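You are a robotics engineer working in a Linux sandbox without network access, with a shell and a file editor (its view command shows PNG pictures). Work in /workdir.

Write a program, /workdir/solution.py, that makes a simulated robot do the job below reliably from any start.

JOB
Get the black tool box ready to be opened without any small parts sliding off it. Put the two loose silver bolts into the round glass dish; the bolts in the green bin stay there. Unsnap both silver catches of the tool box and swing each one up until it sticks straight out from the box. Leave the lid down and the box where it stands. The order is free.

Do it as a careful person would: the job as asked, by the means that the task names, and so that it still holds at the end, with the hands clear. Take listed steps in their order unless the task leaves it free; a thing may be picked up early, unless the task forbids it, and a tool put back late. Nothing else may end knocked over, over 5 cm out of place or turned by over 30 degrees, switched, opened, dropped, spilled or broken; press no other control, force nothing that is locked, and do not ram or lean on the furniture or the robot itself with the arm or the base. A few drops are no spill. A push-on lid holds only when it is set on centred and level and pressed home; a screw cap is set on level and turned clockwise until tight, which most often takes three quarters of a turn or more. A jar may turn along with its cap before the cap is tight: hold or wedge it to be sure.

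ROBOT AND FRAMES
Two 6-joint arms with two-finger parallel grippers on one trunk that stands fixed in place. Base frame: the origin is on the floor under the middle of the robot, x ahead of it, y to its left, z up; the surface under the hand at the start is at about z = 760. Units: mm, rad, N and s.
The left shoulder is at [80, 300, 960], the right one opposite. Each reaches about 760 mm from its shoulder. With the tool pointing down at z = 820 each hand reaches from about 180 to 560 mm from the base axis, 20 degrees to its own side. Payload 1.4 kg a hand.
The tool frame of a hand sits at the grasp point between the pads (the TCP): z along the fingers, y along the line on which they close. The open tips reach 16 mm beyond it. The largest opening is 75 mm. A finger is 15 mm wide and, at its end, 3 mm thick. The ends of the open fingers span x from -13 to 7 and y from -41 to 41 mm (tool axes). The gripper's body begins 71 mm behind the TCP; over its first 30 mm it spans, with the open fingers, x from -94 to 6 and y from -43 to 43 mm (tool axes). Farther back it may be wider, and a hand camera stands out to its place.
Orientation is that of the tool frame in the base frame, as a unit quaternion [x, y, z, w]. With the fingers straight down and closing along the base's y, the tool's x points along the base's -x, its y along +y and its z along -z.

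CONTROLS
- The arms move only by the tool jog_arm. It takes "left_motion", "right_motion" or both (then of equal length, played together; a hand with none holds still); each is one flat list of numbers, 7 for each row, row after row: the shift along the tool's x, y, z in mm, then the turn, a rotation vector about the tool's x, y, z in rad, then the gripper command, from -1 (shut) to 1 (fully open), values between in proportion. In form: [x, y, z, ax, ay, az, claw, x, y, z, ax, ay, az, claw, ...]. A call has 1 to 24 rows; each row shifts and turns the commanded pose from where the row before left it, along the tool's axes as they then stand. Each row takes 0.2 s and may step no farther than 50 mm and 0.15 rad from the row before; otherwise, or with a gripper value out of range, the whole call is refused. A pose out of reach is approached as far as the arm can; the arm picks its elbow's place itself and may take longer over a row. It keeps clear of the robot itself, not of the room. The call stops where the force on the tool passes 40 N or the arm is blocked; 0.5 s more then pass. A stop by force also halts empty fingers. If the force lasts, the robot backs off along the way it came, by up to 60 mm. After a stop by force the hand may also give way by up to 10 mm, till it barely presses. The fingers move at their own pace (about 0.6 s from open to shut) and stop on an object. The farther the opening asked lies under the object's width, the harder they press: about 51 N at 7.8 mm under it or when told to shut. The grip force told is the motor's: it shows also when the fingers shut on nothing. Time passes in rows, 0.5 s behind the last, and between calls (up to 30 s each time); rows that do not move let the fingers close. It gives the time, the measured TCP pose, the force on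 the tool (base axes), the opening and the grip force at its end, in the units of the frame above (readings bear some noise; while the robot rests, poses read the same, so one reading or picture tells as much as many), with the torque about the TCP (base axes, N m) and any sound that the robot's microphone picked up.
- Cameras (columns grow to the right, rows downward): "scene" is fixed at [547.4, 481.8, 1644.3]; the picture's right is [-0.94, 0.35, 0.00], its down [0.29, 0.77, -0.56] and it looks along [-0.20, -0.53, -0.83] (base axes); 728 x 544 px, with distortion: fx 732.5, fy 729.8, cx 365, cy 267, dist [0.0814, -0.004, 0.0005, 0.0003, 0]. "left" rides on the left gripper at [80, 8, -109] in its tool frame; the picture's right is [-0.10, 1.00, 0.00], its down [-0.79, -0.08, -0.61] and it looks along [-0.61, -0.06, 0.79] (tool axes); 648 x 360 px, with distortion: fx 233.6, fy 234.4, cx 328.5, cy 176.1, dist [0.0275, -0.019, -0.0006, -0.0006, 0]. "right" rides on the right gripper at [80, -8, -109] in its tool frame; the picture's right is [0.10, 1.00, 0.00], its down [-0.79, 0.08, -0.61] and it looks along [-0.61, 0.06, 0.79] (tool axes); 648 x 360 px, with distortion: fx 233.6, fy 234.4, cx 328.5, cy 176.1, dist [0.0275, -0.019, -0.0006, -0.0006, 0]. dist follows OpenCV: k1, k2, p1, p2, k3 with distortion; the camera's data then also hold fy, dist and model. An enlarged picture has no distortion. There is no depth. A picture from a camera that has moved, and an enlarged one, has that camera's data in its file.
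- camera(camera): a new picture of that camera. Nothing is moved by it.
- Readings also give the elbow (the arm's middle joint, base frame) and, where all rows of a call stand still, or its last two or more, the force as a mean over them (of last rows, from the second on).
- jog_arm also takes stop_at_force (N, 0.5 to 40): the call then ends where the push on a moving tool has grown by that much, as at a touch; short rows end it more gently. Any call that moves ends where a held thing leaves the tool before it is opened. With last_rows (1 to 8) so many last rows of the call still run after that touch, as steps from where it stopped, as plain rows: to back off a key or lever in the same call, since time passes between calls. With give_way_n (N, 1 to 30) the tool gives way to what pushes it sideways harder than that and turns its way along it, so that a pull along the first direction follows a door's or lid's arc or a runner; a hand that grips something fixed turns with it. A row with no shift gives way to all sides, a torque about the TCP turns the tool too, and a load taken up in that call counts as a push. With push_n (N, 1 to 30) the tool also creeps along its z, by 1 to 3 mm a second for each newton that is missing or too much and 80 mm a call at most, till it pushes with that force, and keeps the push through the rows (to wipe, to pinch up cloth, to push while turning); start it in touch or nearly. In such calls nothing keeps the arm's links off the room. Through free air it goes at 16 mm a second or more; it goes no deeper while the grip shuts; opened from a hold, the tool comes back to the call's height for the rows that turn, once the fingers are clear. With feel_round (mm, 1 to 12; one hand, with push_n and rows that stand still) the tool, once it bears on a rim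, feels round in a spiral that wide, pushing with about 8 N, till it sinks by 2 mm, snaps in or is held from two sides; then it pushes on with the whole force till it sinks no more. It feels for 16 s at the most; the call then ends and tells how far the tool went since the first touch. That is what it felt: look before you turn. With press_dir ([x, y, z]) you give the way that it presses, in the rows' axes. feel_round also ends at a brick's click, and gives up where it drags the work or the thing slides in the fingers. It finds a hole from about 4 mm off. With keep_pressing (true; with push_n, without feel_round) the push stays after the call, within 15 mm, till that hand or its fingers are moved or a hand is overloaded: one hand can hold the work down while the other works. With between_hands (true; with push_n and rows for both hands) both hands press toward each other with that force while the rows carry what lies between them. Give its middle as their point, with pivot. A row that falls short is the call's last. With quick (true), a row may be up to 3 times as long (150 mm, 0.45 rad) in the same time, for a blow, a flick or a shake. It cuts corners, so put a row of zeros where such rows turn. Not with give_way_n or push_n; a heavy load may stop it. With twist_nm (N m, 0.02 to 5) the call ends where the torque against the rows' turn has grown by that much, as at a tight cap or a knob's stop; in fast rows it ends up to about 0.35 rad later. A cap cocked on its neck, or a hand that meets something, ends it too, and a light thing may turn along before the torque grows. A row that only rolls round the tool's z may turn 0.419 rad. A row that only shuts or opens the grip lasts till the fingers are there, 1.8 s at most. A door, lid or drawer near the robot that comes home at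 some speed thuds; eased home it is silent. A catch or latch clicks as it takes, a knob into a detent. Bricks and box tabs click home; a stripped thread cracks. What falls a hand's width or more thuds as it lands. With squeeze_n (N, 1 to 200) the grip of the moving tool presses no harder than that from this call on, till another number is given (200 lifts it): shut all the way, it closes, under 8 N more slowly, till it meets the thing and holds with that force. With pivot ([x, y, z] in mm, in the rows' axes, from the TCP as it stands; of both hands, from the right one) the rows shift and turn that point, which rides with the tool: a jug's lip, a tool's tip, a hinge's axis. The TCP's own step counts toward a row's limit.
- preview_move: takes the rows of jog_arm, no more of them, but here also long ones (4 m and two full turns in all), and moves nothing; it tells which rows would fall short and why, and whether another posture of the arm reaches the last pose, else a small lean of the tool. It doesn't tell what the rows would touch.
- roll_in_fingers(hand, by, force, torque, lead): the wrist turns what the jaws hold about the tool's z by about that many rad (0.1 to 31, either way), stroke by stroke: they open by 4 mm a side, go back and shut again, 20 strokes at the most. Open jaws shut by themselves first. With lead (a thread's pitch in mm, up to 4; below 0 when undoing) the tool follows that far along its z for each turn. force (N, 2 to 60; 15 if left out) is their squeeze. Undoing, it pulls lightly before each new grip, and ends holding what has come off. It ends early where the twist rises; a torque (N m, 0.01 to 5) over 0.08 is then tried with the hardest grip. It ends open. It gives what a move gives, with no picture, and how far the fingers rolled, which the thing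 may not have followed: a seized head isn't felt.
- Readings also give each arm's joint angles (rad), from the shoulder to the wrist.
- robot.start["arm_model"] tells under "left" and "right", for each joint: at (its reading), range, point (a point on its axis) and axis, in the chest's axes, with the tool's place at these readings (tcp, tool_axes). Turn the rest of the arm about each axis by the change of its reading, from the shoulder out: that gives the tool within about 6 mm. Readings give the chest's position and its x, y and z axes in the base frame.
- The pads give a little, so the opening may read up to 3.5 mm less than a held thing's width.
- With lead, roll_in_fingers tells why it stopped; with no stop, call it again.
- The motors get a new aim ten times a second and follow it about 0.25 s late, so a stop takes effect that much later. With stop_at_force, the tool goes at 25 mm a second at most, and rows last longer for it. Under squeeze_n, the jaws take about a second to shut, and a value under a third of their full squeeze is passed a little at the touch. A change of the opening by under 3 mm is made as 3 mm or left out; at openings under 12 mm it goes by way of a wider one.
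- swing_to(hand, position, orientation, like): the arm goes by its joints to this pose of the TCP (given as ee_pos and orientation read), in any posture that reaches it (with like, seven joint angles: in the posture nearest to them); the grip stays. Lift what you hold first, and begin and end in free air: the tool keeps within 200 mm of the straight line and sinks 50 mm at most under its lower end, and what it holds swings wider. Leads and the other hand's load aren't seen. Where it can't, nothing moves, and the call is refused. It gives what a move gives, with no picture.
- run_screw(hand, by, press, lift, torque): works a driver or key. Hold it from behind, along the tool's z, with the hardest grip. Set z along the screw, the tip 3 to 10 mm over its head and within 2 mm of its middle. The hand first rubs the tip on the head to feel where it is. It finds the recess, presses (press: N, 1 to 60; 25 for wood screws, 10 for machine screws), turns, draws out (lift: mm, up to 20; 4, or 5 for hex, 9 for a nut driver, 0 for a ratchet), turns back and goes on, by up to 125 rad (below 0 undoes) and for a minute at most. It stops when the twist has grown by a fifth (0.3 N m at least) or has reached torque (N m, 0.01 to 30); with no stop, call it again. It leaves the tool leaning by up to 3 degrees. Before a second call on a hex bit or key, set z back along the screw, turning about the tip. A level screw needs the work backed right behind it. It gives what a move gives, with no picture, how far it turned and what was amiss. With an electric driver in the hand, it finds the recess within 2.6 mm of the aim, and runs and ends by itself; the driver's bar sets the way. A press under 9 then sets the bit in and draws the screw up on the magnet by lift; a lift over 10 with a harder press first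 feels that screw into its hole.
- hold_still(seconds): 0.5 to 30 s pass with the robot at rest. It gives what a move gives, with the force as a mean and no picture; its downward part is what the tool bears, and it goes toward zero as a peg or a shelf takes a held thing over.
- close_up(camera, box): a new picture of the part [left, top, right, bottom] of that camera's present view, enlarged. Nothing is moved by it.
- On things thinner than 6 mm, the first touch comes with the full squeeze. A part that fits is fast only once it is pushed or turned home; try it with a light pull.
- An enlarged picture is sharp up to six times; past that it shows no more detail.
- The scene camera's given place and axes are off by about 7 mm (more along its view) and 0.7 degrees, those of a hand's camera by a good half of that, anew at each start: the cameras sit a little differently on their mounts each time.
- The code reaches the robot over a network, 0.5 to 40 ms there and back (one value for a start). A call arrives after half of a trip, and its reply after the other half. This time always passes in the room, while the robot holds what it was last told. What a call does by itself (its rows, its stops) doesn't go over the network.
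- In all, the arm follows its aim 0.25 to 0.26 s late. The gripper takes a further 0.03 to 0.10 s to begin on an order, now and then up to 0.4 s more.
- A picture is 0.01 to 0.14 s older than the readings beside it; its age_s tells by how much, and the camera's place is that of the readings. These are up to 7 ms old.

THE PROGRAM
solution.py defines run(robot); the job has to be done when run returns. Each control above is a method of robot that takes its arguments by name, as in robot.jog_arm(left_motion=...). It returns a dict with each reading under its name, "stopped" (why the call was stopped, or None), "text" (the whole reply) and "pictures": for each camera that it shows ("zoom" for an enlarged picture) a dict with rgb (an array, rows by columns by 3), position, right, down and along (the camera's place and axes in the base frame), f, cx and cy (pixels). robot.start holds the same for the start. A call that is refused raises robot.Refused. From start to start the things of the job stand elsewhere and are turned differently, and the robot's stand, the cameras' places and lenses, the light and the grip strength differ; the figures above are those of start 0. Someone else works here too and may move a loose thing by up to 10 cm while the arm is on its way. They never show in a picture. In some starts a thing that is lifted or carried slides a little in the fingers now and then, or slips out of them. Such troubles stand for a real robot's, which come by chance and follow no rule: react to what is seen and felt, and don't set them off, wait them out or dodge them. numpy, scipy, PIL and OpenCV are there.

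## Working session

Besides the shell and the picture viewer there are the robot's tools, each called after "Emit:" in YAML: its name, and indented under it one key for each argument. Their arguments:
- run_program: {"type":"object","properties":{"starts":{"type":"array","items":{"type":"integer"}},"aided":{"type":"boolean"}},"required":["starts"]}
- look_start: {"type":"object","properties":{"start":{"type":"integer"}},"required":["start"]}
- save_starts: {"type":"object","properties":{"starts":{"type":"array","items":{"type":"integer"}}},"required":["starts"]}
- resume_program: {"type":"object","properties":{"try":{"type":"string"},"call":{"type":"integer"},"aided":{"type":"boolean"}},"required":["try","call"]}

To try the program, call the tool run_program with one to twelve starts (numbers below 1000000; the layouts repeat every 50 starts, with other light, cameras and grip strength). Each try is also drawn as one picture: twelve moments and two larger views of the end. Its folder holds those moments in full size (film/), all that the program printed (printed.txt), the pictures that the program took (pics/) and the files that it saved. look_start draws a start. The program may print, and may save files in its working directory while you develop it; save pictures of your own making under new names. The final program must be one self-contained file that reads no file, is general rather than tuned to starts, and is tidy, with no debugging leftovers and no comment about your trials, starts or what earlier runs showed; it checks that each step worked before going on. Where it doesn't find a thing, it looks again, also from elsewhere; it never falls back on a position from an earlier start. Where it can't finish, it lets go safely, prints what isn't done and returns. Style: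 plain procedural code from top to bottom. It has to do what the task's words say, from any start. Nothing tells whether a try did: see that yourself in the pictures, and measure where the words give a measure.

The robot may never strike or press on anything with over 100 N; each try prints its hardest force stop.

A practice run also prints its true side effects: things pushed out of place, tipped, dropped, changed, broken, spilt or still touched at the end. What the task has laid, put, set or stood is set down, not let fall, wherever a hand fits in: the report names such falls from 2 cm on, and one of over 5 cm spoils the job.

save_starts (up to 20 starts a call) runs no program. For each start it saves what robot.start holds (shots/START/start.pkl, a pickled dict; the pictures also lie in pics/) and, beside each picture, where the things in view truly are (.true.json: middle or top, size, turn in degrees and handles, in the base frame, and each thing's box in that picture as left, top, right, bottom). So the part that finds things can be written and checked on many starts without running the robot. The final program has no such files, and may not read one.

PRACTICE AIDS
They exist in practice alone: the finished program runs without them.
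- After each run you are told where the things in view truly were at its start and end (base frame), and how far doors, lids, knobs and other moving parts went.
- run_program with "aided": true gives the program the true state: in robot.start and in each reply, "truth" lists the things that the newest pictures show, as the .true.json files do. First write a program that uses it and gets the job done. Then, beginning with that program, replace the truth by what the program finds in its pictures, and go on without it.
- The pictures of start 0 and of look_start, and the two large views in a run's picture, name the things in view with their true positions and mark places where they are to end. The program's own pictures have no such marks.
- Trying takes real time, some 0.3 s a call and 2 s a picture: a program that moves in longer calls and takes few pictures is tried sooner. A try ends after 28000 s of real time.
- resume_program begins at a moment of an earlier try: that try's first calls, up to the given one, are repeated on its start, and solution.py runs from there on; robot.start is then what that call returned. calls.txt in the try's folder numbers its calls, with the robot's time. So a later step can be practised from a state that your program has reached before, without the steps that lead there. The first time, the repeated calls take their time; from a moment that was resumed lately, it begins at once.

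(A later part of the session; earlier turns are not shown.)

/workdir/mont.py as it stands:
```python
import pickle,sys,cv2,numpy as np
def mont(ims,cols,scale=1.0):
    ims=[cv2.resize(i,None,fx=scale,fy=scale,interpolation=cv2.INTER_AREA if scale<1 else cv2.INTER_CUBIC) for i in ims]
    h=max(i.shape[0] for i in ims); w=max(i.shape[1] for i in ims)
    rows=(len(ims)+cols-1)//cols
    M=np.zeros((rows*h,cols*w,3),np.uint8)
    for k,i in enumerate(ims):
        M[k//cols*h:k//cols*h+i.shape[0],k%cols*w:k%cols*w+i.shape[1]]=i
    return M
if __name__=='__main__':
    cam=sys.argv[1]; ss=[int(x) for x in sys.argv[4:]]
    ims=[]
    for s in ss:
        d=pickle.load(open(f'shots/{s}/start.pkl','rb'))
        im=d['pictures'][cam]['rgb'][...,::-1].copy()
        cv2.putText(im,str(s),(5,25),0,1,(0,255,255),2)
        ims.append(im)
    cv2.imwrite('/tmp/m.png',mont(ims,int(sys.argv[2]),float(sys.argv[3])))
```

View /tmp/m1.png

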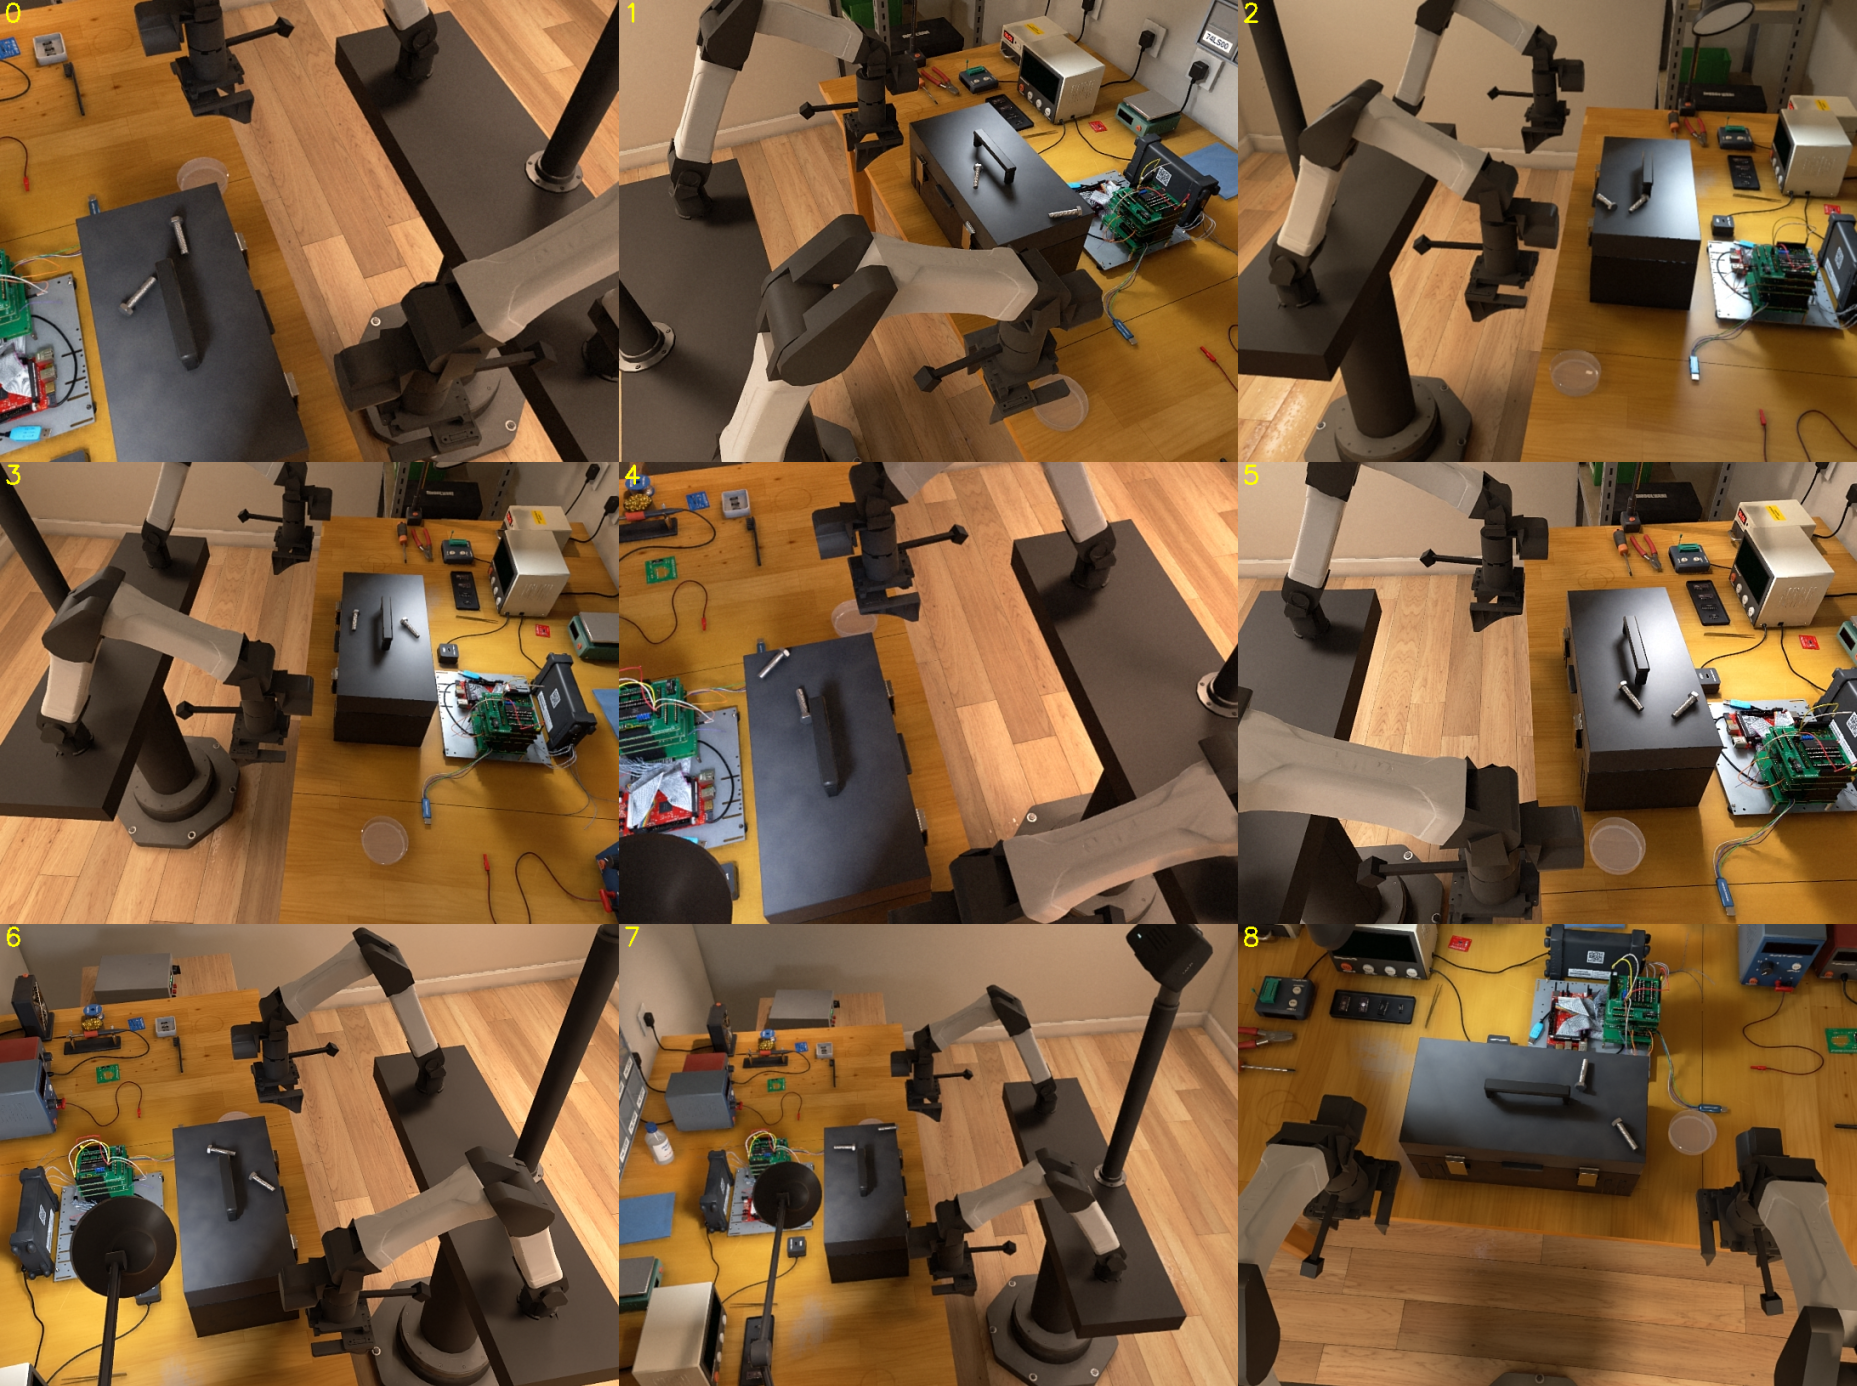

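View /tmp/m.png

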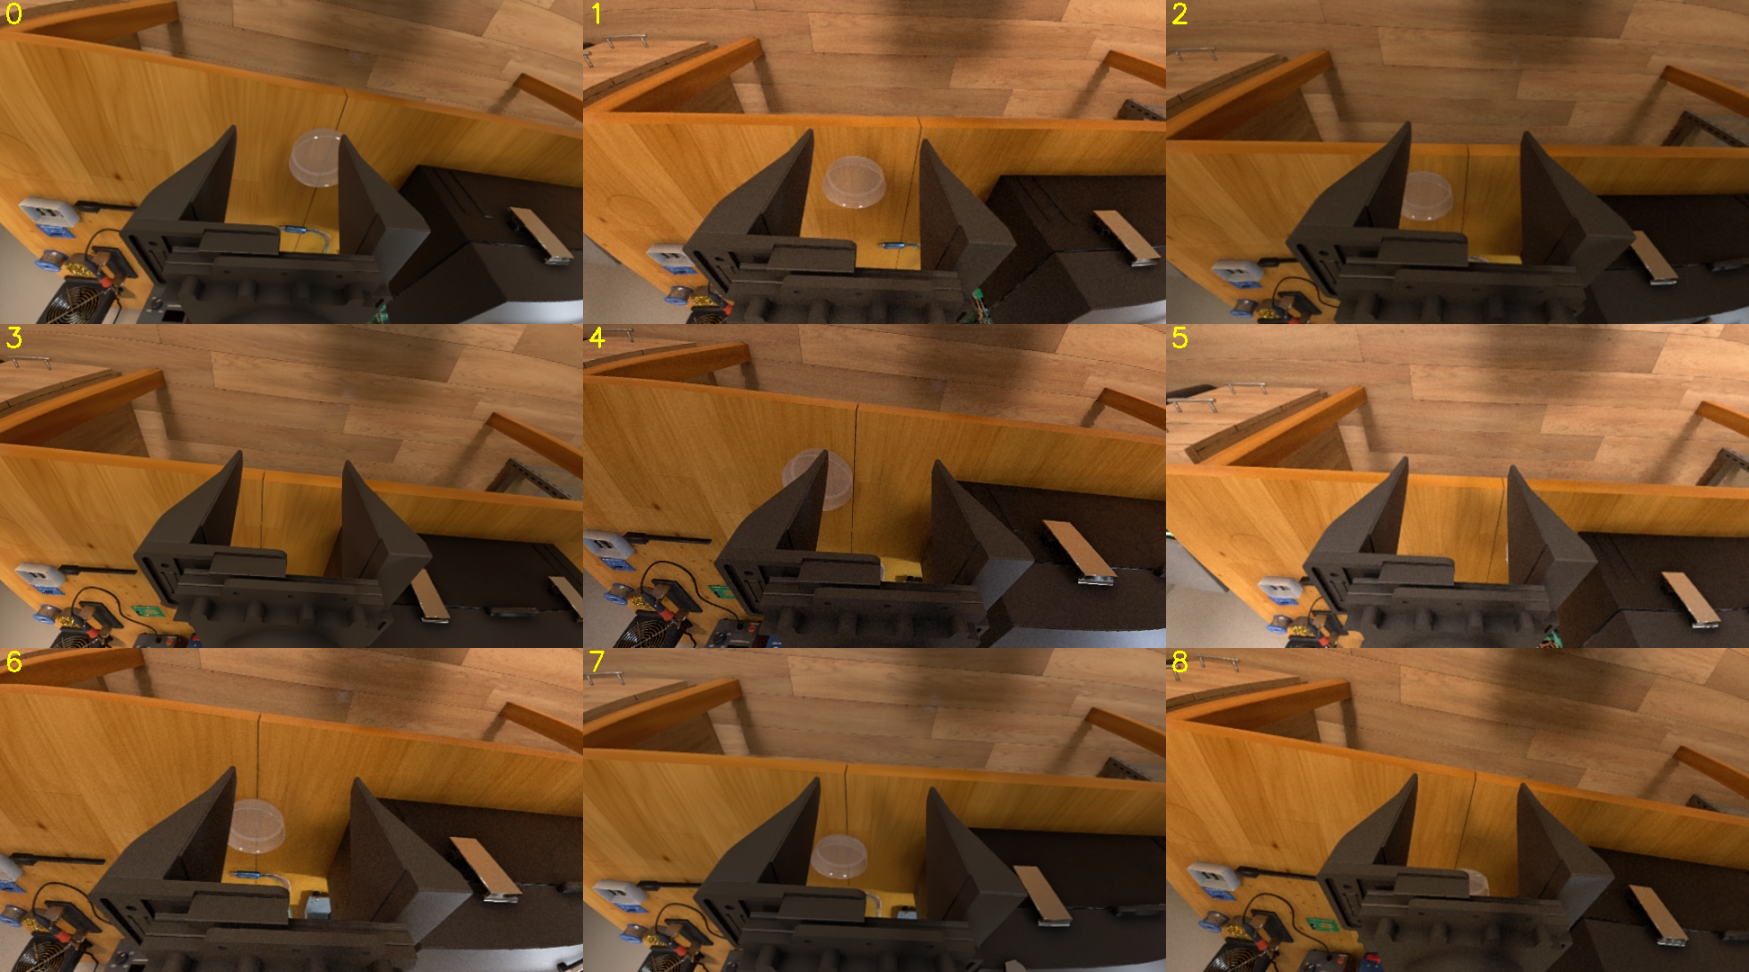

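```bash
cd /workdir; cat > tab2.py <<'E'
import json,glob,pickle,os,numpy as np
def things(s):
    T={}
    for c in ['scene','left','right']:
        for t in json.load(open(f'shots/{s}/pics/000_{c}.true.json'))['things']:
            T[(t['name'],tuple(t['centre']))]=t
    return list(T.values())
if __name__=='__main__':
  names=set()
  for s in sorted(int(x) for x in os.listdir('shots')):
    T=things(s)
    names|={t['name'] for t in T}
    box=[t for t in T if t['name']=='tool box'][0]
    dish=[t for t in T if t['name']=='glass dish']
    pr=[t for t in T if t['name']=='debug probe']
    o=f"{s:2d} box {box['centre'][:2]} {box['yaw']} "
    for t in T:
        if t['name']=='bolt':
            c=np.array(t['centre']); dr=np.hypot(c[0]-60,c[1]+300); dl=np.hypot(c[0]-60,c[1]-300)
            az=np.degrees(np.arctan2(c[1]+300,c[0]-60))
            o+=f"| rel {c[0]-box['centre'][0]:4.0f} {c[1]-box['centre'][1]:4.0f} z{c[2]:.0f} yaw {t['yaw']:4.0f} R {dr:3.0f} L {dl:3.0f} {'***' if min(dr,dl)>680 else '   '}"
    if dish: c=dish[0]['centre']; o+=f"| dish {c[:2]} R {np.hypot(c[0]-60,c[1]+300):.0f}"
    if pr: o+=f" probe {np.array(pr[0]['centre'][:2])-box['centre'][:2]}"
    print(o)
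  print(names)
E
python3 tab2.py
```

```text
 0 box [575.0, 100.0] -90.0 | rel  -23 -117 z945 yaw   89 R 568 L 585    | rel   45  -47 z945 yaw -141 R 662 L 612    | dish [486.0, -244.0] R 430 probe [ 103. -354.]
 1 box [625.0, 100.0] -90.0 | rel  -48  -32 z945 yaw -124 R 635 L 567    | rel   48 -185 z945 yaw  164 R 650 L 724    | dish [536.0, -321.0] R 476 probe [ 103. -354.]
 2 box [675.0, 50.0] -90.0 | rel  -74 -100 z945 yaw  124 R 596 L 644    | rel  -12 -103 z945 yaw -122 R 652 L 699    | dish [569.0, -349.0] R 511 probe [ 103. -354.]
 3 box [675.0, 0.0] -90.0 | rel   61   -3 z945 yaw  -58 R 738 L 741 ***| rel  -63   12 z945 yaw  -96 R 634 L 623    | dish [688.0, -425.0] R 640 probe [ 103. -354.]
 4 box [575.0, 0.0] -90.0 | rel   62 -166 z945 yaw   42 R 592 L 742    | rel   26  -80 z945 yaw  -85 R 584 L 661    | dish [494.0, -378.0] R 441 probe [ 103. -354.]
 5 box [675.0, 100.0] -90.0 | rel   63 -124 z945 yaw -139 R 732 L 751 ***| rel  -17 -100 z945 yaw  -66 R 669 L 669    | dish [625.0, -170.0] R 580 probe [ 103. -354.]
 6 box [575.0, 0.0] -90.0 | rel    8 -105 z945 yaw  157 R 558 L 661    | rel  -62   -6 z945 yaw  130 R 540 L 547    | dish [543.0, -337.0] R 484 probe [ 103. -354.]
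 7 box [625.0, 0.0] -90.0 | rel   48 -107 z945 yaw  -11 R 643 L 736    | rel  -74 -172 z943 yaw    3 R 507 L 681    | dish [599.0, -345.0] R 541
 8 box [625.0, 50.0] -90.0 | rel   55  -89 z945 yaw   -7 R 673 L 707    | rel  -51 -165 z945 yaw -145 R 546 L 661    | dish [667.0, -260.0] R 608 probe [ 103. -354.]
 9 box [575.0, 0.0] -90.0 | rel   36 -168 z945 yaw  -59 R 567 L 723    | rel   57  -69 z945 yaw  173 R 617 L 681    | dish [533.0, -423.0] R 489 probe [ 103. -354.]
10 box [625.0, 50.0] -90.0 | rel  -44  -32 z945 yaw   -7 R 610 L 592    | rel  -27 -142 z945 yaw -105 R 577 L 666    | dish [666.0, -315.0] R 606 probe [ 103. -354.]
11 box [625.0, 50.0] -90.0 | rel  -21  -30 z945 yaw  -98 R 631 L 612    | rel   -9 -103 z945 yaw  136 R 608 L 659    | dish [651.0, -253.0] R 593 probe [ 103. -354.]
12 box [625.0, 100.0] -90.0 | rel   42 -163 z945 yaw  135 R 652 L 707    | rel  -79 -148 z945 yaw  105 R 547 L 598    | dish [575.0, -247.0] R 518 probe [ 103. -354.]
13 box [625.0, 100.0] -90.0 | rel   -7 -174 z945 yaw  -77 R 602 L 672    | rel  -50  -71 z945 yaw   73 R 611 L 582    | dish [603.0, -246.0] R 546 probe [ 103. -354.]
14 box [675.0, 50.0] -90.0 | rel   16 -176 z945 yaw -129 R 655 L 761    | rel  -39  -93 z945 yaw   59 R 631 L 670    | dish [556.0, -246.0] R 499 probe [ 103. -354.]
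15 box [575.0, 50.0] -90.0 | rel    6 -160 z945 yaw   24 R 555 L 663    | rel  -66 -165 z945 yaw   81 R 486 L 611    | dish [579.0, -285.0] R 519 probe [ 103. -354.]
16 box [675.0, 50.0] -90.0 | rel   27 -104 z945 yaw   61 R 688 L 733 ***| rel  -79 -176 z945 yaw  -96 R 564 L 685    | dish [592.0, -381.0] R 538
17 box [575.0, 100.0] -90.0 | rel   20 -120 z945 yaw  112 R 604 L 623    | rel  -81  -70 z945 yaw  -96 R 545 L 511    | dish [451.0, -268.0] R 392 probe [ 103. -354.]
18 box [575.0, 50.0] -90.0 | rel  -38  -51 z945 yaw   71 R 563 L 564    | rel   25 -156 z945 yaw  127 R 574 L 676    | dish [526.0, -346.0] R 468 probe [ 103. -354.]
19 box [625.0, 100.0] -90.0 | rel   73  -69 z945 yaw  138 R 719 L 692 ***| rel  -44 -109 z945 yaw  -66 R 597 L 606    | dish [630.0, -269.0] R 571 probe [ 103. -354.]
20 box [625.0, 0.0] -90.0 | rel    0 -111 z945 yaw   12 R 596 L 699    | rel  -66  -89 z945 yaw  -84 R 542 L 633    | dish [569.0, -397.0] R 518
21 box [575.0, 0.0] -90.0 | rel    6 -157 z945 yaw  -20 R 540 L 693    | rel  -37  -21 z945 yaw -112 R 553 L 576    | dish [608.0, -316.0] R 548 probe [ 103. -354.]
22 box [675.0, 100.0] -90.0 | rel   82  -87 z945 yaw   31 R 764 L 754 ***| rel  -55 -171 z945 yaw   62 R 605 L 672    | dish [592.0, -250.0] R 534 probe [ 103. -354.]
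23 box [625.0, 50.0] -90.0 | rel  -11  -99 z945 yaw  -78 R 608 L 655    | rel  -68 -171 z945 yaw  145 R 528 L 651    | dish [605.0, -297.0] R 545 probe [ 103. -354.]
24 box [575.0, 100.0] -90.0 | rel   63  -33 z945 yaw  -51 R 685 L 623    | rel  -53  -41 z945 yaw -136 R 585 L 521    | dish [490.0, -286.0] R 430 probe [ 103. -354.]
25 box [575.0, 0.0] -90.0 | rel  -12  -98 z945 yaw   40 R 542 L 641    | rel   56  -33 z945 yaw   59 R 630 L 661    | dish [570.0, -424.0] R 525 probe [ 103. -354.]
26 box [675.0, 100.0] -90.0 | rel   64 -122 z945 yaw  131 R 734 L 751 ***| rel  -65  -77 z945 yaw -151 R 638 L 616    | dish [559.0, -239.0] R 503 probe [ 103. -354.]
27 box [575.0, 50.0] -90.0 | rel  -35  -34 z945 yaw -109 R 575 L 558    | rel  -52 -160 z945 yaw -177 R 500 L 618    | dish [612.0, -346.0] R 554 probe [ 103. -354.]
28 box [625.0, 50.0] -90.0 | rel   93 -105 z945 yaw   80 R 702 L 748 ***| rel  -43 -159 z945 yaw   47 R 556 L 663    | dish [589.0, -382.0] R 535 probe [ 103. -354.]
29 box [625.0, 50.0] -90.0 | rel   67  -83 z945 yaw  100 R 686 L 714 ***| rel  -47  -73 z945 yaw -134 R 587 L 610    | dish [576.0, -279.0] R 516 probe [ 103. -354.]
30 box [625.0, 0.0] -90.0 | rel   29 -104 z945 yaw -133 R 626 L 718    | rel  -51  -98 z945 yaw   62 R 552 L 650    | dish [632.0, -346.0] R 574 probe [ 103. -354.]
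31 box [625.0, 50.0] -90.0 | rel  -72 -182 z945 yaw -153 R 521 L 655    | rel  -60  -34 z945 yaw  -90 R 596 L 579    | dish [605.0, -382.0] R 551 probe [ 103. -354.]
32 box [625.0, 100.0] -90.0 | rel   68  -82 z945 yaw   46 R 708 L 693 ***| rel  -48  -72 z945 yaw  168 R 612 L 584    | dish [535.0, -218.0] R 482 probe [ 103. -354.]
33 box [575.0, 0.0] -90.0 | rel   21 -139 z945 yaw   76 R 560 L 693    | rel  -68  -15 z945 yaw  -46 R 530 L 547    | dish [580.0, -392.0] R 528 probe [ 103. -354.]
34 box [675.0, 50.0] -90.0 | rel   55  -81 z945 yaw   -9 R 722 L 747 ***| rel  -15 -142 z945 yaw  -68 R 635 L 717    | dish [576.0, -279.0] R 516 probe [ 103. -354.]
35 box [575.0, 100.0] -90.0 | rel    1  -87 z945 yaw  158 R 604 L 590    | rel  -62  -56 z945 yaw   98 R 569 L 520    | dish [494.0, -246.0] R 437 probe [ 103. -354.]
36 box [625.0, 100.0] -90.0 | rel  -78  -64 z945 yaw  104 R 592 L 554    | rel  -27 -125 z945 yaw  -95 R 604 L 629    | dish [626.0, -255.0] R 568 probe [ 103. -354.]
37 box [625.0, 0.0] -90.0 | rel   71  -32 z945 yaw  171 R 690 L 717 ***| rel  -42  -52 z945 yaw  -41 R 579 L 630    | dish [575.0, -397.0] R 524 probe [ 103. -354.]
38 box [675.0, 50.0] -90.0 | rel   26 -167 z945 yaw  141 R 667 L 765    | rel  -36  -87 z945 yaw   75 R 636 L 670    | dish [561.0, -257.0] R 503
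39 box [575.0, 50.0] -90.0 | rel   75 -152 z945 yaw   99 R 622 L 714    | rel  -68  -78 z945 yaw  -31 R 523 L 554    | dish [498.0, -293.0] R 438 probe [ 103. -354.]
{'left tool box catch', 'bolt', 'pink jumper wire', 'red power plug', 'flux brush', 'debug probe', 'tool box lid', 'green debug wire', 'tool box', 'purple debug wire', 'orange jumper wire', 'long white jumper wire', 'cream debug wire', 'USB dock', 'blue debug wire', 'small logic chip', 'glass dish', 'right tool box catch', 'purple wire'}
```

Emit:
look_start:
  start: 3

```text
t: 0.0
left_ee_pos: [398.3, 297.5, 885.8]
left_orientation: [0.004, 1.0, -0.004, 0.004]
left_force: [0.9, -0.2, 0.2]
left_wrist_torque: [-0.01, -0.04, 0.02]
left_opening: 74.9
left_grasp_force: 0.1
left_joint angles: [0.003, 0.466, 0.0, 1.627, 1.044, 1.562, -0.003]
left_elbow: [198.0, 299.1, 1196.0]
right_ee_pos: [398.0, -299.6, 884.3]
right_orientation: [-0.005, 1.0, -0.004, 0.002]
right_force: [0.5, -0.2, 0.8]
right_wrist_torque: [-0.02, -0.01, 0.0]
right_opening: 74.9
right_grasp_force: 0.2
right_joint angles: [0.005, 0.468, 0.0, 1.628, 1.042, 1.578, -0.005]
right_elbow: [198.9, -299.0, 1195.8]
chest position: [-0.2, -0.0, 960.1]
chest axes: [[1.0, 0.0, 0.0], [0.0, 1.0, 0.0], [0.0, 0.0, 1.0]]
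pictures: runs/003_start3/pics/000_scene.png, runs/003_start3/pics/000_right.png, runs/003_start3/pics/000_left.png
```

View /workdir/runs/003_start3/pics/000_scene.png

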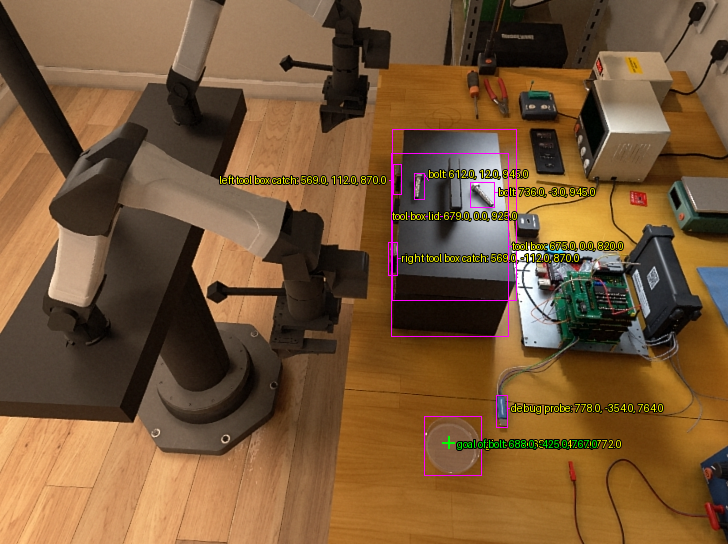

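```bash
mkdir -p /workdir/dev && cd /workdir && cat > solution.py <<'E'
import numpy as np, pickle, os
from scipy.spatial.transform import Rotation as Rot
def run(robot):
    print(os.getcwd(), os.listdir('.'))
    print([k for k in dir(robot) if not k.startswith('_')])
    s=robot.start
    print(s.keys())
    print(s.get('truth'))
    robot.close_up(camera='scene',box=[190,200,390,380])
    robot.close_up(camera='scene',box=[250,230,370,370])
    robot.close_up(camera='scene',box=[370,130,540,260])
    r=robot.jog_arm(right_motion=[0,0,-40,0,0,0,1]*4)
    print(r['text']); print(r.keys(), r['pictures'].keys())
    for i in range(3):
        r=robot.jog_arm(right_motion=[0,0,0,0,0,0,1]*1)
        print(r['t'],r['right_ee_pos'],r['right_orientation'],r['right_force'])
    for i in range(4):
        r=robot.jog_arm(right_motion=[0,0,-1,0,0,0,1]*1)
        print(r['t'],r['right_ee_pos'],r['right_orientation'],r['right_force'])
    r=robot.preview_move(right_motion=[-400,0,0,0,0,0,1]*1)
    print(r)
    r=robot.jog_arm(right_motion=[0,0,0,0,-0.15,0,1]*6)
    print(r['text'])
    r=robot.camera(camera='right')
    print(r['text'], r.keys())
    r=robot.camera(camera='scene')
    r=robot.close_up(camera='scene',box=[190,100,450,300])
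    print({k:v for k,v in r['pictures']['zoom'].items() if k!='rgb'}, r['pictures']['zoom']['rgb'].shape)
    r=robot.close_up(camera='right',box=[240,100,440,240])
    print({k:v for k,v in r['pictures']['zoom'].items() if k!='rgb'}, r['pictures']['zoom']['rgb'].shape)
    print(r['t'])
E
```

```text
(no output)
```

Emit:
run_program:
  starts: [3]
  aided: true

```text
start 3: the program crashed; ended at 8 s after 17 calls; force stops 0; side effects: none; picture: runs/004_start3/film.png
truly, at the start (base frame, mm): bolt middle [736.0, -3.0, 945.0], turned -58.0 degrees; glass dish middle [688.0, -425.0, 772.0], turned 51.0 degrees; bolt middle [612.0, 12.0, 945.0], turned -96.0 degrees; right tool box catch middle [569.0, -112.0, 870.0], turned to -0.0 degrees (shut 0.0, open 100.0); left tool box catch middle [569.0, 112.0, 870.0], turned to -0.0 degrees (shut 0.0, open 100.0); debug probe middle [778.0, -354.0, 764.0], turned -90.0 degrees; tool box lid middle [679.0, 0.0, 925.0], turned to -0.0 degrees (shut 0.0, open 105.0); tool box middle [675.0, 0.0, 820.0], turned -90.0 degrees
truly, at the end (base frame, mm): bolt middle [736.0, -3.0, 945.0], turned -58.0 degrees; glass dish middle [688.0, -425.0, 772.0], turned 51.0 degrees; bolt middle [612.0, 12.0, 945.0], turned -96.0 degrees; right tool box catch middle [569.0, -112.0, 870.0], turned to -0.0 degrees (shut 0.0, open 100.0); left tool box catch middle [569.0, 112.0, 870.0], turned to -0.0 degrees (shut 0.0, open 100.0); tool box lid middle [679.0, 0.0, 925.0], turned to -0.0 degrees (shut 0.0, open 105.0); tool box middle [675.0, 0.0, 820.0], turned -90.0 degrees
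truly, parts that move: right tool box catch turns from 0 (shut) to 100 (open) degrees: -0 at the start, -0 to -0 on the way, -0 at the end; left tool box catch turns from 0 (shut) to 100 (open) degrees: -0 at the start, -0 to -0 on the way, -0 at the end; tool box lid turns from 0 (shut) to 105 (open) degrees: -0 at the start, -0 to -0 on the way, -0 at the end
, 'foot_top_z': [936.0, 953.0]}, {'name': 'right tool box catch', 'centre': [569.0, -112.0, 870.0], 'handles': [[568.0, -112.0, 842.0]], 'moves': 'turns', 'axis': [0.0, 1.0, 0.0], 'pivot': [577.0, -112.0, 898.0], 'now': -0.0, 'shut_open': [0.0, 100.0]}, {'name': 'left tool box catch', 'centre': [569.0, 112.0, 870.0], 'handles': [[568.0, 112.0, 842.0]], 'moves': 'turns', 'axis': [0.0, 1.0, 0.0], 'pivot': [577.0, 112.0, 898.0], 'now': -0.0, 'shut_open': [0.0, 100.0]}, {'name': 'tool box lid', 'centre': [679.0, 0.0, 925.0], 'handles': [[572.0, 0.0, 886.0]], 'moves': 'turns', 'axis': [0.0, 1.0, 0.0], 'pivot': [782.0, 0.0, 881.0], 'now': -0.0, 'shut_open': [0.0, 105.0]}, {'name': 'tool box', 'centre': [675.0, 0.0, 820.0], 'size': [400.0, 209.0, 120.0], 'yaw': -90.0, 'tilt': 0, 'foot_top_z': [760.0, 880.0]}], 'pictures': {}}
t: 8.1
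left_ee_pos: [398.4, 297.3, 885.8]
left_orientation: [0.004, 1.0, -0.004, 0.004]
left_force: [0.0, -0.1, -0.3]
left_wrist_torque: [0.01, 0.01, 0.01]
left_opening: 74.9
left_grasp_force: 0.0
left_joint angles: [0.003, 0.466, 0.0, 1.627, 1.044, 1.562, -0.003]
left_elbow: [198.0, 299.1, 1196.0]
right_ee_pos: [398.5, -298.9, 1017.2]
right_orientation: [-0.004, 0.9, -0.002, 0.435]
right_force: [-1.2, -0.6, 0.2]
right_wrist_torque: [0.03, 0.09, -0.02]
right_opening: 74.9
right_grasp_force: 0.1
right_joint angles: [0.005, -0.367, 0.0, 2.199, 0.408, 1.574, -0.007]
right_elbow: [-15.0, -300.1, 1206.0]
right joints allow a turn about the tool's z of: [2.094, -2.094]
chest position: [-0.2, -0.0, 960.1]
chest axes: [[1.0, 0.0, 0.0], [0.0, 1.0, 0.0], [0.0, 0.0, 1.0]]
taken dict_keys(['stopped', 'text', 'taken', 'truth', 'pictures'])
{'position': array([ 569.6, -753.1, 1654.8]), 'right': array([0.9972, 0.0744, 0.    ]), 'down': array([ 0.0585, -0.7844, -0.6175]), 'along': array([-0.0459,  0.6158, -0.7866]), 'f': 1432.9, 'cx': 484.6, 'cy': 452.6, 'age_s': 0.059} (543, 728, 3)
{'position': array([ 262.7, -307.6, 1022.3]), 'right': array([-0.0673,  0.9942, -0.0849]), 'down': array([0.0091, 0.0856, 0.9963]), 'along': array([ 0.9977,  0.0663, -0.0149]), 'f': 603.3, 'cx': 294.5, 'cy': 195.0, 'age_s': 0.034} (359, 648, 3)
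Traceback (most recent call last):
  File "solution.py", line 31, in run
    print(r['t'])
          ~^^^^^
KeyError: 't'
```

```bash
cd /workdir/runs/004_start3; ls . pics film; cat calls.txt; cut -c1-400 printed.txt
```

```text
.:
calls.txt
film
film.png
pics
printed.txt
solution.py

film:
00_0s.png
01_0s.png
02_6s.png
03_6s.png
04_6s.png
05_6s.png
06_8s.png
07_8s.png
08_8s.png
09_8s.png
10_8s.png
11_8s.png

pics:
000_left.json
000_left.png
000_right.json
000_right.png
000_scene.json
000_scene.png
001_zoom.json
001_zoom.png
002_zoom.json
002_zoom.png
003_zoom.json
003_zoom.png
015_right.json
015_right.png
016_scene.json
016_scene.png
017_zoom.json
017_zoom.png
018_zoom.json
018_zoom.png
1 0.1 s close_up
2 0.1 s close_up
3 0.1 s close_up
4 1.4 s jog_arm
5 2.1 s jog_arm
6 2.8 s jog_arm
7 3.5 s jog_arm
8 4.2 s jog_arm
9 5.0 s jog_arm
10 5.7 s jog_arm
11 6.4 s jog_arm
12 6.4 s preview_move
13 8.1 s jog_arm
14 8.1 s camera
15 8.1 s camera
16 8.1 s close_up
17 8.1 s close_up
/workdir/runs/004_start3 ['.link', 'solution.py', 'printed.txt', 'pics']
['Refused', 'start']
dict_keys(['stopped', 'text', 't', 'left_ee_pos', 'left_orientation', 'left_force', 'left_wrist_torque', 'left_opening', 'left_grasp_force', 'left_joint angles', 'left_elbow', 'right_ee_pos', 'right_orientation', 'right_force', 'right_wrist_torque', 'right_opening', 'right_grasp_force', 'right_joint angles', 'right_elbow', 'chest position', 'chest axes', 'truth', 'pictures', 'arm_model'])
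[{'name': 'bolt', 'centre': [736.0, -3.0, 945.0], 'size': [58.0, 20.0, 17.0], 'yaw': -58.0, 'tilt': 0, 'foot_top_z': [936.0, 953.0]}, {'name': 'glass dish', 'centre': [688.0, -425.0, 772.0], 'size': [90.0, 88.0, 24.0], 'yaw': 51.0, 'tilt': 0, 'foot_top_z': [760.0, 784.0]}, {'name': 'bolt', 'centre': [612.0, 12.0, 945.0], 'size': [58.0, 20.0, 17.0], 'yaw': -96.0, 'tilt': 0, 'foot_top_z': [936.0, 95
t: 1.4
left_ee_pos: [398.4, 297.3, 885.8]
left_orientation: [0.004, 1.0, -0.004, 0.004]
left_force: [0.2, -0.5, 0.4]
left_wrist_torque: [-0.02, 0.02, 0.01]
left_opening: 74.9
left_grasp_force: 0.0
left_joint angles: [0.003, 0.466, 0.0, 1.627, 1.044, 1.562, -0.003]
left_elbow: [198.0, 299.1, 1196.0]
right_ee_pos: [398.4, -298.8, 1007.4]
right_orientation: [-0.006, 1.0, -0.004, 0.001]
right_force: [-1.5, -0.8, -2.0]
right_wrist_torque: [-0.01, -0.02, 0.0]
right_opening: 74.9
right_grasp_force: 0.0
right_joint angles: [0.007, 0.449, 0.0, 1.162, 1.527, 1.578, -0.005]
right_elbow: [195.0, -298.8, 1198.1]
right hand out of reach, approached as far as the arm can: row 4 (row 4: joint 4 at its end (1 is at the shoulder); short by 32.0 mm and 0.0 rad)
right joints allow a turn about the tool's z of: [2.094, -2.094]
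chest position: [-0.2, -0.0, 960.1]
chest axes: [[1.0, 0.0, 0.0], [0.0, 1.0, 0.0], [0.0, 0.0, 1.0]]
dict_keys(['stopped', 'text', 't', 'left_ee_pos', 'left_orientation', 'left_force', 'left_wrist_torque', 'left_opening', 'left_grasp_force', 'left_joint angles', 'left_elbow', 'right_ee_pos', 'right_orientation', 'right_force', 'right_wrist_torque', 'right_opening', 'right_grasp_force', 'right_joint angles', 'right_elbow', 'right hand out of reach, approached as far as the arm can', "right joints 
2.1 [398.5, -298.8, 1007.4] [-0.006, 1.0, -0.004, 0.002] [-2.4, -0.5, -1.4]
2.8 [398.5, -298.8, 1007.4] [-0.006, 1.0, -0.004, 0.002] [-1.1, 0.2, -1.0]
3.5 [398.5, -298.8, 1007.4] [-0.006, 1.0, -0.004, 0.002] [-1.4, -0.2, -1.6]
4.2 [398.2, -298.8, 1008.3] [-0.006, 1.0, -0.004, 0.001] [-0.7, 0.7, -1.3]
5.0 [398.7, -298.5, 1009.1] [-0.006, 1.0, -0.003, 0.004] [7.6, 0.1, 4.0]
5.7 [398.5, -298.9, 1009.2] [-0.006, 1.0, -0.003, 0.004] [2.5, -0.2, 0.2]
6.4 [398.6, -298.9, 1009.2] [-0.006, 1.0, -0.003, 0.004] [2.9, 0.6, 1.1]
{'stopped': None, 'text': 'right hand would fall short: row 1 (row 1: joint 4 at its end (1 is at the shoulder); short by 401.0 mm and 0.0 rad; no clear posture reaches the last pose from here)', 'right hand would fall short': 'row 1 (row 1: joint 4 at its end (1 is at the shoulder); short by 401.0 mm and 0.0 rad; no clear posture reaches the last pose from here)', 'truth': [{'name': 'bolt', 'cent
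t: 8.1
left_ee_pos: [398.4, 297.3, 885.8]
left_orientation: [0.004, 1.0, -0.004, 0.004]
left_force: [0.0, -0.1, -0.3]
left_wrist_torque: [0.01, 0.01, 0.01]
left_opening: 74.9
left_grasp_force: 0.0
left_joint angles: [0.003, 0.466, 0.0, 1.627, 1.044, 1.562, -0.003]
left_elbow: [198.0, 299.1, 1196.0]
right_ee_pos: [398.5, -298.9, 1017.2]
right_orientation: [-0.004, 0.9, -0.002, 0.435]
right_force: [-1.2, -0.6, 0.2]
right_wrist_torque: [0.03, 0.09, -0.02]
right_opening: 74.9
right_grasp_force: 0.1
right_joint angles: [0.005, -0.367, 0.0, 2.199, 0.408, 1.574, -0.007]
right_elbow: [-15.0, -300.1, 1206.0]
right joints allow a turn about the tool's z of: [2.094, -2.094]
chest position: [-0.2, -0.0, 960.1]
chest axes: [[1.0, 0.0, 0.0], [0.0, 1.0, 0.0], [0.0, 0.0, 1.0]]
taken dict_keys(['stopped', 'text', 'taken', 'truth', 'pictures'])
{'position': array([ 569.6, -753.1, 1654.8]), 'right': array([0.9972, 0.0744, 0.    ]), 'down': array([ 0.0585, -0.7844, -0.6175]), 'along': array([-0.0459,  0.6158, -0.7866]), 'f': 1432.9, 'cx': 484.6, 'cy': 452.6, 'age_s': 0.059} (543, 728, 3)
{'position': array([ 262.7, -307.6, 1022.3]), 'right': array([-0.0673,  0.9942, -0.0849]), 'down': array([0.0091, 0.0856, 0.9963]), 'along': array([ 0.9977,  0.0663, -0.0149]), 'f': 603.3, 'cx': 294.5, 'cy': 195.0, 'age_s': 0.034} (359, 648, 3)
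Traceback (most recent call last):
  File "solution.py", line 31, in run
    print(r['t'])
          ~^^^^^
KeyError: 't'
```

```bash
cd /workdir; cat > mm.py <<'E'
import sys,cv2
from mont import mont
cols=int(sys.argv[1]); sc=float(sys.argv[2])
ims=[]
for f in sys.argv[3:]:
    im=cv2.imread(f)
    cv2.putText(im,f.split('/')[-1][:-4],(5,18),0,0.55,(0,255,255),1)
    ims.append(im)
cv2.imwrite('/tmp/m.png',mont(ims,cols,sc))
E
python3 mm.py 3 0.9 runs/004_start3/pics/0{01,02,03,17,18}_zoom.png runs/004_start3/pics/015_right.png
```

```text
(no output)
```

View /tmp/m.png

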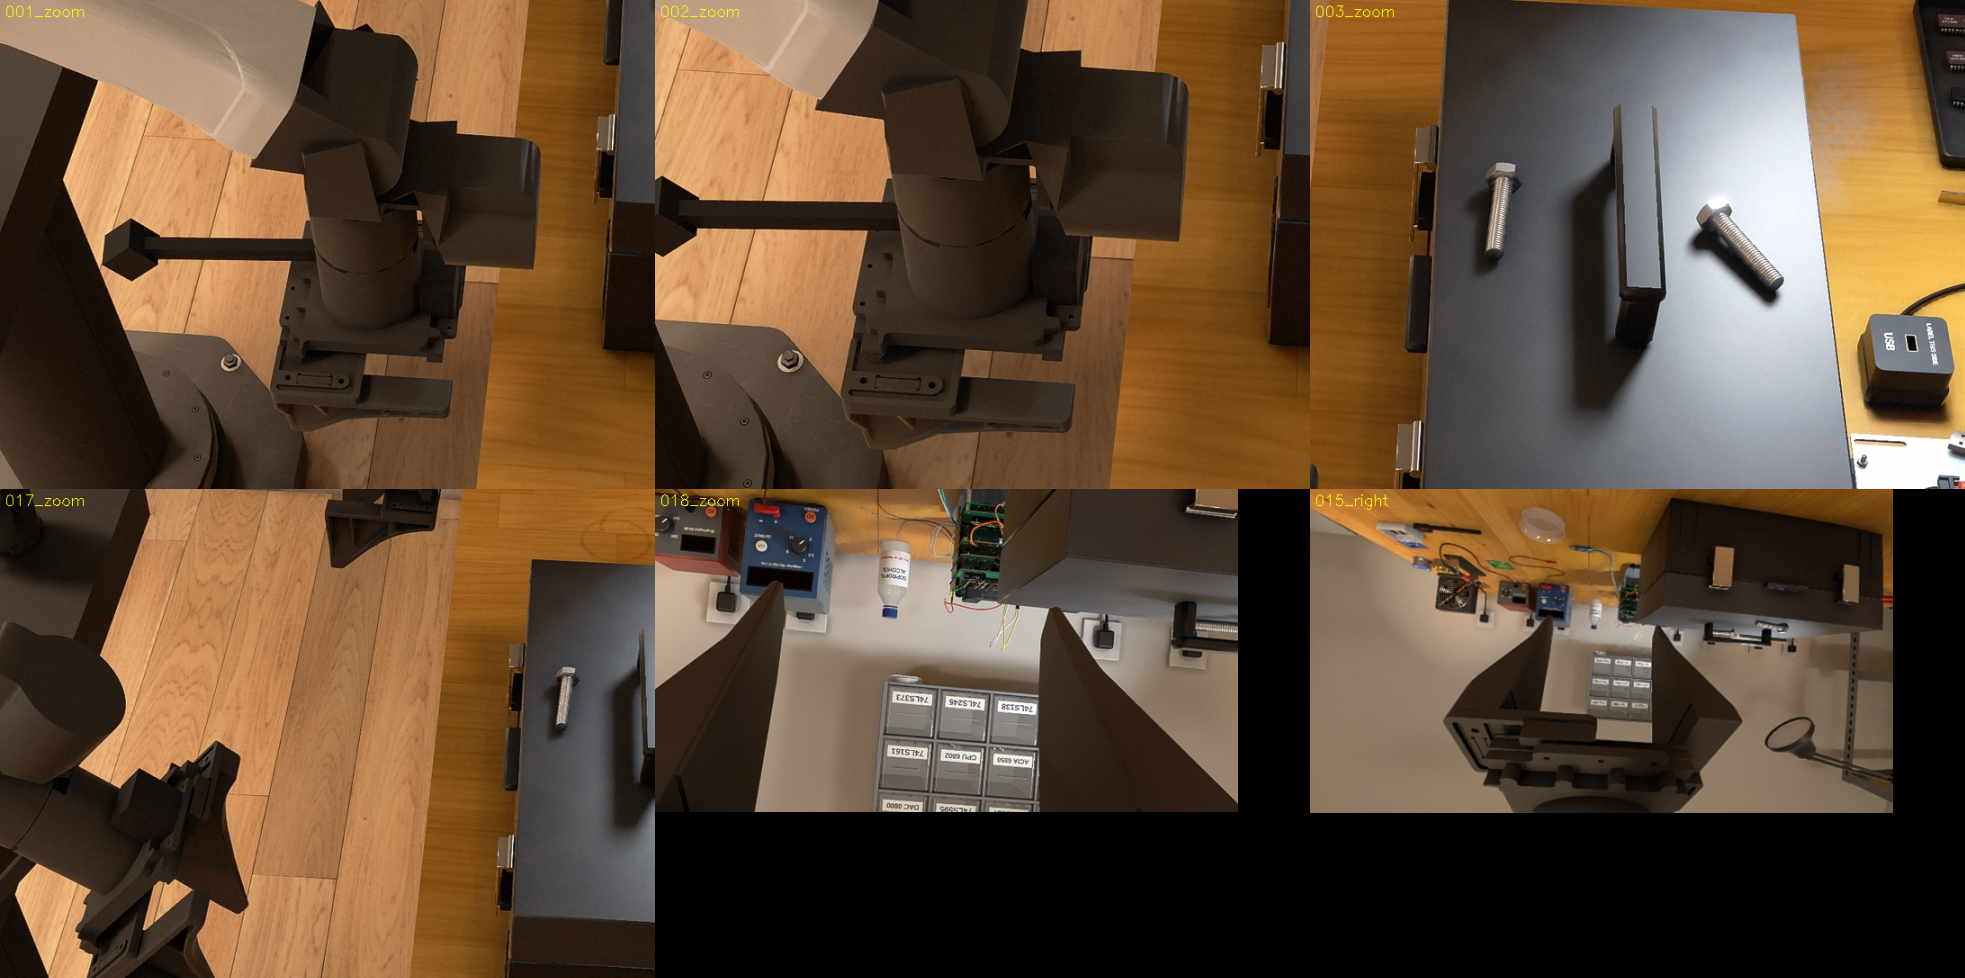

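```bash
cd /workdir && cat > dev/lib.py <<'E'
import numpy as np, pickle, os, sys, time
import cv2
from scipy.spatial.transform import Rotation as Rot
from scipy.optimize import least_squares
np.set_printoptions(precision=2, suppress=True, linewidth=200)
JI=[0,1,3,4,5,6]
def rv(v): return Rot.from_rotvec(v).as_matrix()
def logr(R): return Rot.from_matrix(R).as_rotvec()
def arm_of(start,hand):
    m=start['arm_model'][hand]
    ch=np.array(start['chest position'],float); A=np.array(start['chest axes'],float).T
    ax=np.array(m['axis'])[JI]@A.T; ax/=np.linalg.norm(ax,axis=1)[:,None]
    return dict(at=np.array(m['at'])[JI],lim=np.array(m['range'])[JI],pt=np.array(m['point'])[JI]@A.T+ch,ax=ax,
        p=A@np.array(m['tcp'])+ch,R=Rot.from_matrix(A@np.array(m['tool_axes']).T).as_matrix())
def fk(a,q,jac=False):
    R=np.eye(3); t=np.zeros(3); axs=[];pts=[]
    for i in range(6):
        axs.append(R@a['ax'][i]); pts.append(R@a['pt'][i]+t)
        Ri=cv2.Rodrigues(a['ax'][i]*(q[i]-a['at'][i]))[0]
        t=t+R@(a['pt'][i]-Ri@a['pt'][i]); R=R@Ri
    p=R@a['p']+t; Rt=R@a['R']
    if not jac: return p,Rt
    axs=np.array(axs);pts=np.array(pts)
    return p,Rt,np.vstack([np.cross(axs,p-pts).T,axs.T]),pts
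def ik(a,p,R,q0=None,margin=0.02):
    q=np.array(a['at'] if q0 is None else q0,float)
    W=np.array([1,1,1,200,200,200.])
    for i in range(60):
        p1,R1,J,_=fk(a,q,True)
        e=np.r_[p-p1,cv2.Rodrigues(R@R1.T)[0].ravel()]*W
        if np.linalg.norm(e)<0.05: break
        J=J*W[:,None]
        dq=J.T@np.linalg.solve(J@J.T+30*np.eye(6),e)
        dq*=min(1,0.4/max(abs(dq).max(),1e-9))
        q=np.clip(q+dq,a['lim'][:,0]+margin,a['lim'][:,1]-margin)
    return q,np.linalg.norm(e)
DOWN=np.diag([-1.,1,-1])
def ori(az,tilt,roll=0):
    return rv([0,0,np.radians(az)])@rv([0,-np.radians(tilt),0])@DOWN@rv([0,0,np.radians(roll)])
class Bot:
    def __init__(s,robot,start=None):
        s.r=robot; s.last=robot.start
        st=robot.start if 'arm_model' in robot.start else pickle.load(open('/workdir/shots/0/start.pkl','rb'))
        if 'right_ee_pos' not in s.last: s.last=robot.hold_still(seconds=0.5)
        s.arm={h:arm_of(st,h) for h in ('left','right')}
        s.grip={h:1.0 for h in ('left','right')}
        s.log=[]
    def pose(s,h): return np.array(s.last[h+'_ee_pos'],float),Rot.from_quat(s.last[h+'_orientation']).as_matrix()
    def q(s,h): return np.array(s.last[h+'_joint angles'])[JI]
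    def play(s,h,poses,grip=None,**kw):
        if grip is not None: s.grip[h]=grip
        p,R=s.pose(h); rows=[]
        for p1,R1 in poses:
            rows.append(list(R.T@(p1-p))+list(logr(R.T@R1))+[s.grip[h]]); p,R=p1,R1
        for i in range(0,len(rows),24):
            r=s.r.jog_arm(**{h+'_motion':[float(x) for row in rows[i:i+24] for x in row]},**kw)
            s.last=r
            ex=[(k,v) for k,v in r.items() if 'reach' in k or 'sound' in k or 'heard' in k]
            if r['stopped'] or ex: print('   !',r['stopped'],ex)
            if r['stopped']: break
        return r
    def line(s,h,p1,R1=None,step=30,grip=None,**kw):
        p,R=s.pose(h); p1=np.array(p1,float)
        if R1 is None: R1=R
        w=logr(R.T@R1); n=int(max(1,np.ceil(np.linalg.norm(p1-p)/step),np.ceil(np.linalg.norm(w)/0.12)))
        return s.play(h,[(p+(p1-p)*k/n,R@rv(w*k/n)) for k in range(1,n+1)],grip,**kw)
    def joint(s,h,p1,R1,grip=None,settle=1,**kw):
        a=s.arm[h]; q0=s.q(h); q1,e=ik(a,np.array(p1,float),R1,q0)
        if e>1: print('IK short',e,q1)
        n=1
        while True:
            P=[fk(a,q0+(q1-q0)*k/n) for k in range(n+1)]
            if all(np.linalg.norm(P[k+1][0]-P[k][0])<40 and np.linalg.norm(logr(P[k][1].T@P[k+1][1]))<0.13 for k in range(n)): break
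            n+=1
        r=s.play(h,P[1:],grip,**kw)
        for i in range(settle):
            if not r['stopped']: r=s.line(h,*P[-1])
        return r
    def show(s,h,tag=''):
        p,R=s.pose(h); z=R[:,2]
        print(tag,'t',s.last['t'],p,'tilt %.1f az %.1f'%(np.degrees(np.arccos(-z[2])),np.degrees(np.arctan2(z[1],z[0]))),'F',s.last[h+'_force'],'open',s.last[h+'_opening'],'q',s.q(h))
    def pic(s,cam,box=None,tag=''):
        r=s.r.camera(camera=cam) if box is None else s.r.close_up(camera=cam,box=[int(b) for b in box])
        P=r['pictures'][cam if box is None else 'zoom']
        s.log.append(dict(cam=cam,box=box,tag=tag,pic=P,read={k:v for k,v in s.last.items() if k not in('pictures','text')},truth=r.get('truth')))
        return P
    def save(s): pickle.dump(s.log,open('log.pkl','wb'))
E
cat > dev/e1.py <<'E'
def run(robot):
    b=Bot(robot); h='right'
    print('fk',fk(b.arm[h],b.q(h))[0],b.pose(h)[0])
    b.line(h,[380,-300,990],ori(0,20)); b.show(h)
    b.joint(h,[500,-200,1100],ori(10,70)); b.show(h); print('fk',fk(b.arm[h],b.q(h))[0])
    b.joint(h,[655,-60,1070],ori(10,90)); b.show(h); print('fk',fk(b.arm[h],b.q(h))[0])
    b.pic('scene'); b.pic(h)
    r=b.line(h,[655,-60,975],step=5,stop_at_force=10); b.show(h); print(r['text'])
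    b.pic('scene'); b.pic(h)
    b.line(h,[655,-60,1070]); b.show(h)
    b.save()
E
cat dev/lib.py dev/e1.py > solution.py
```

```text
(no output)
```

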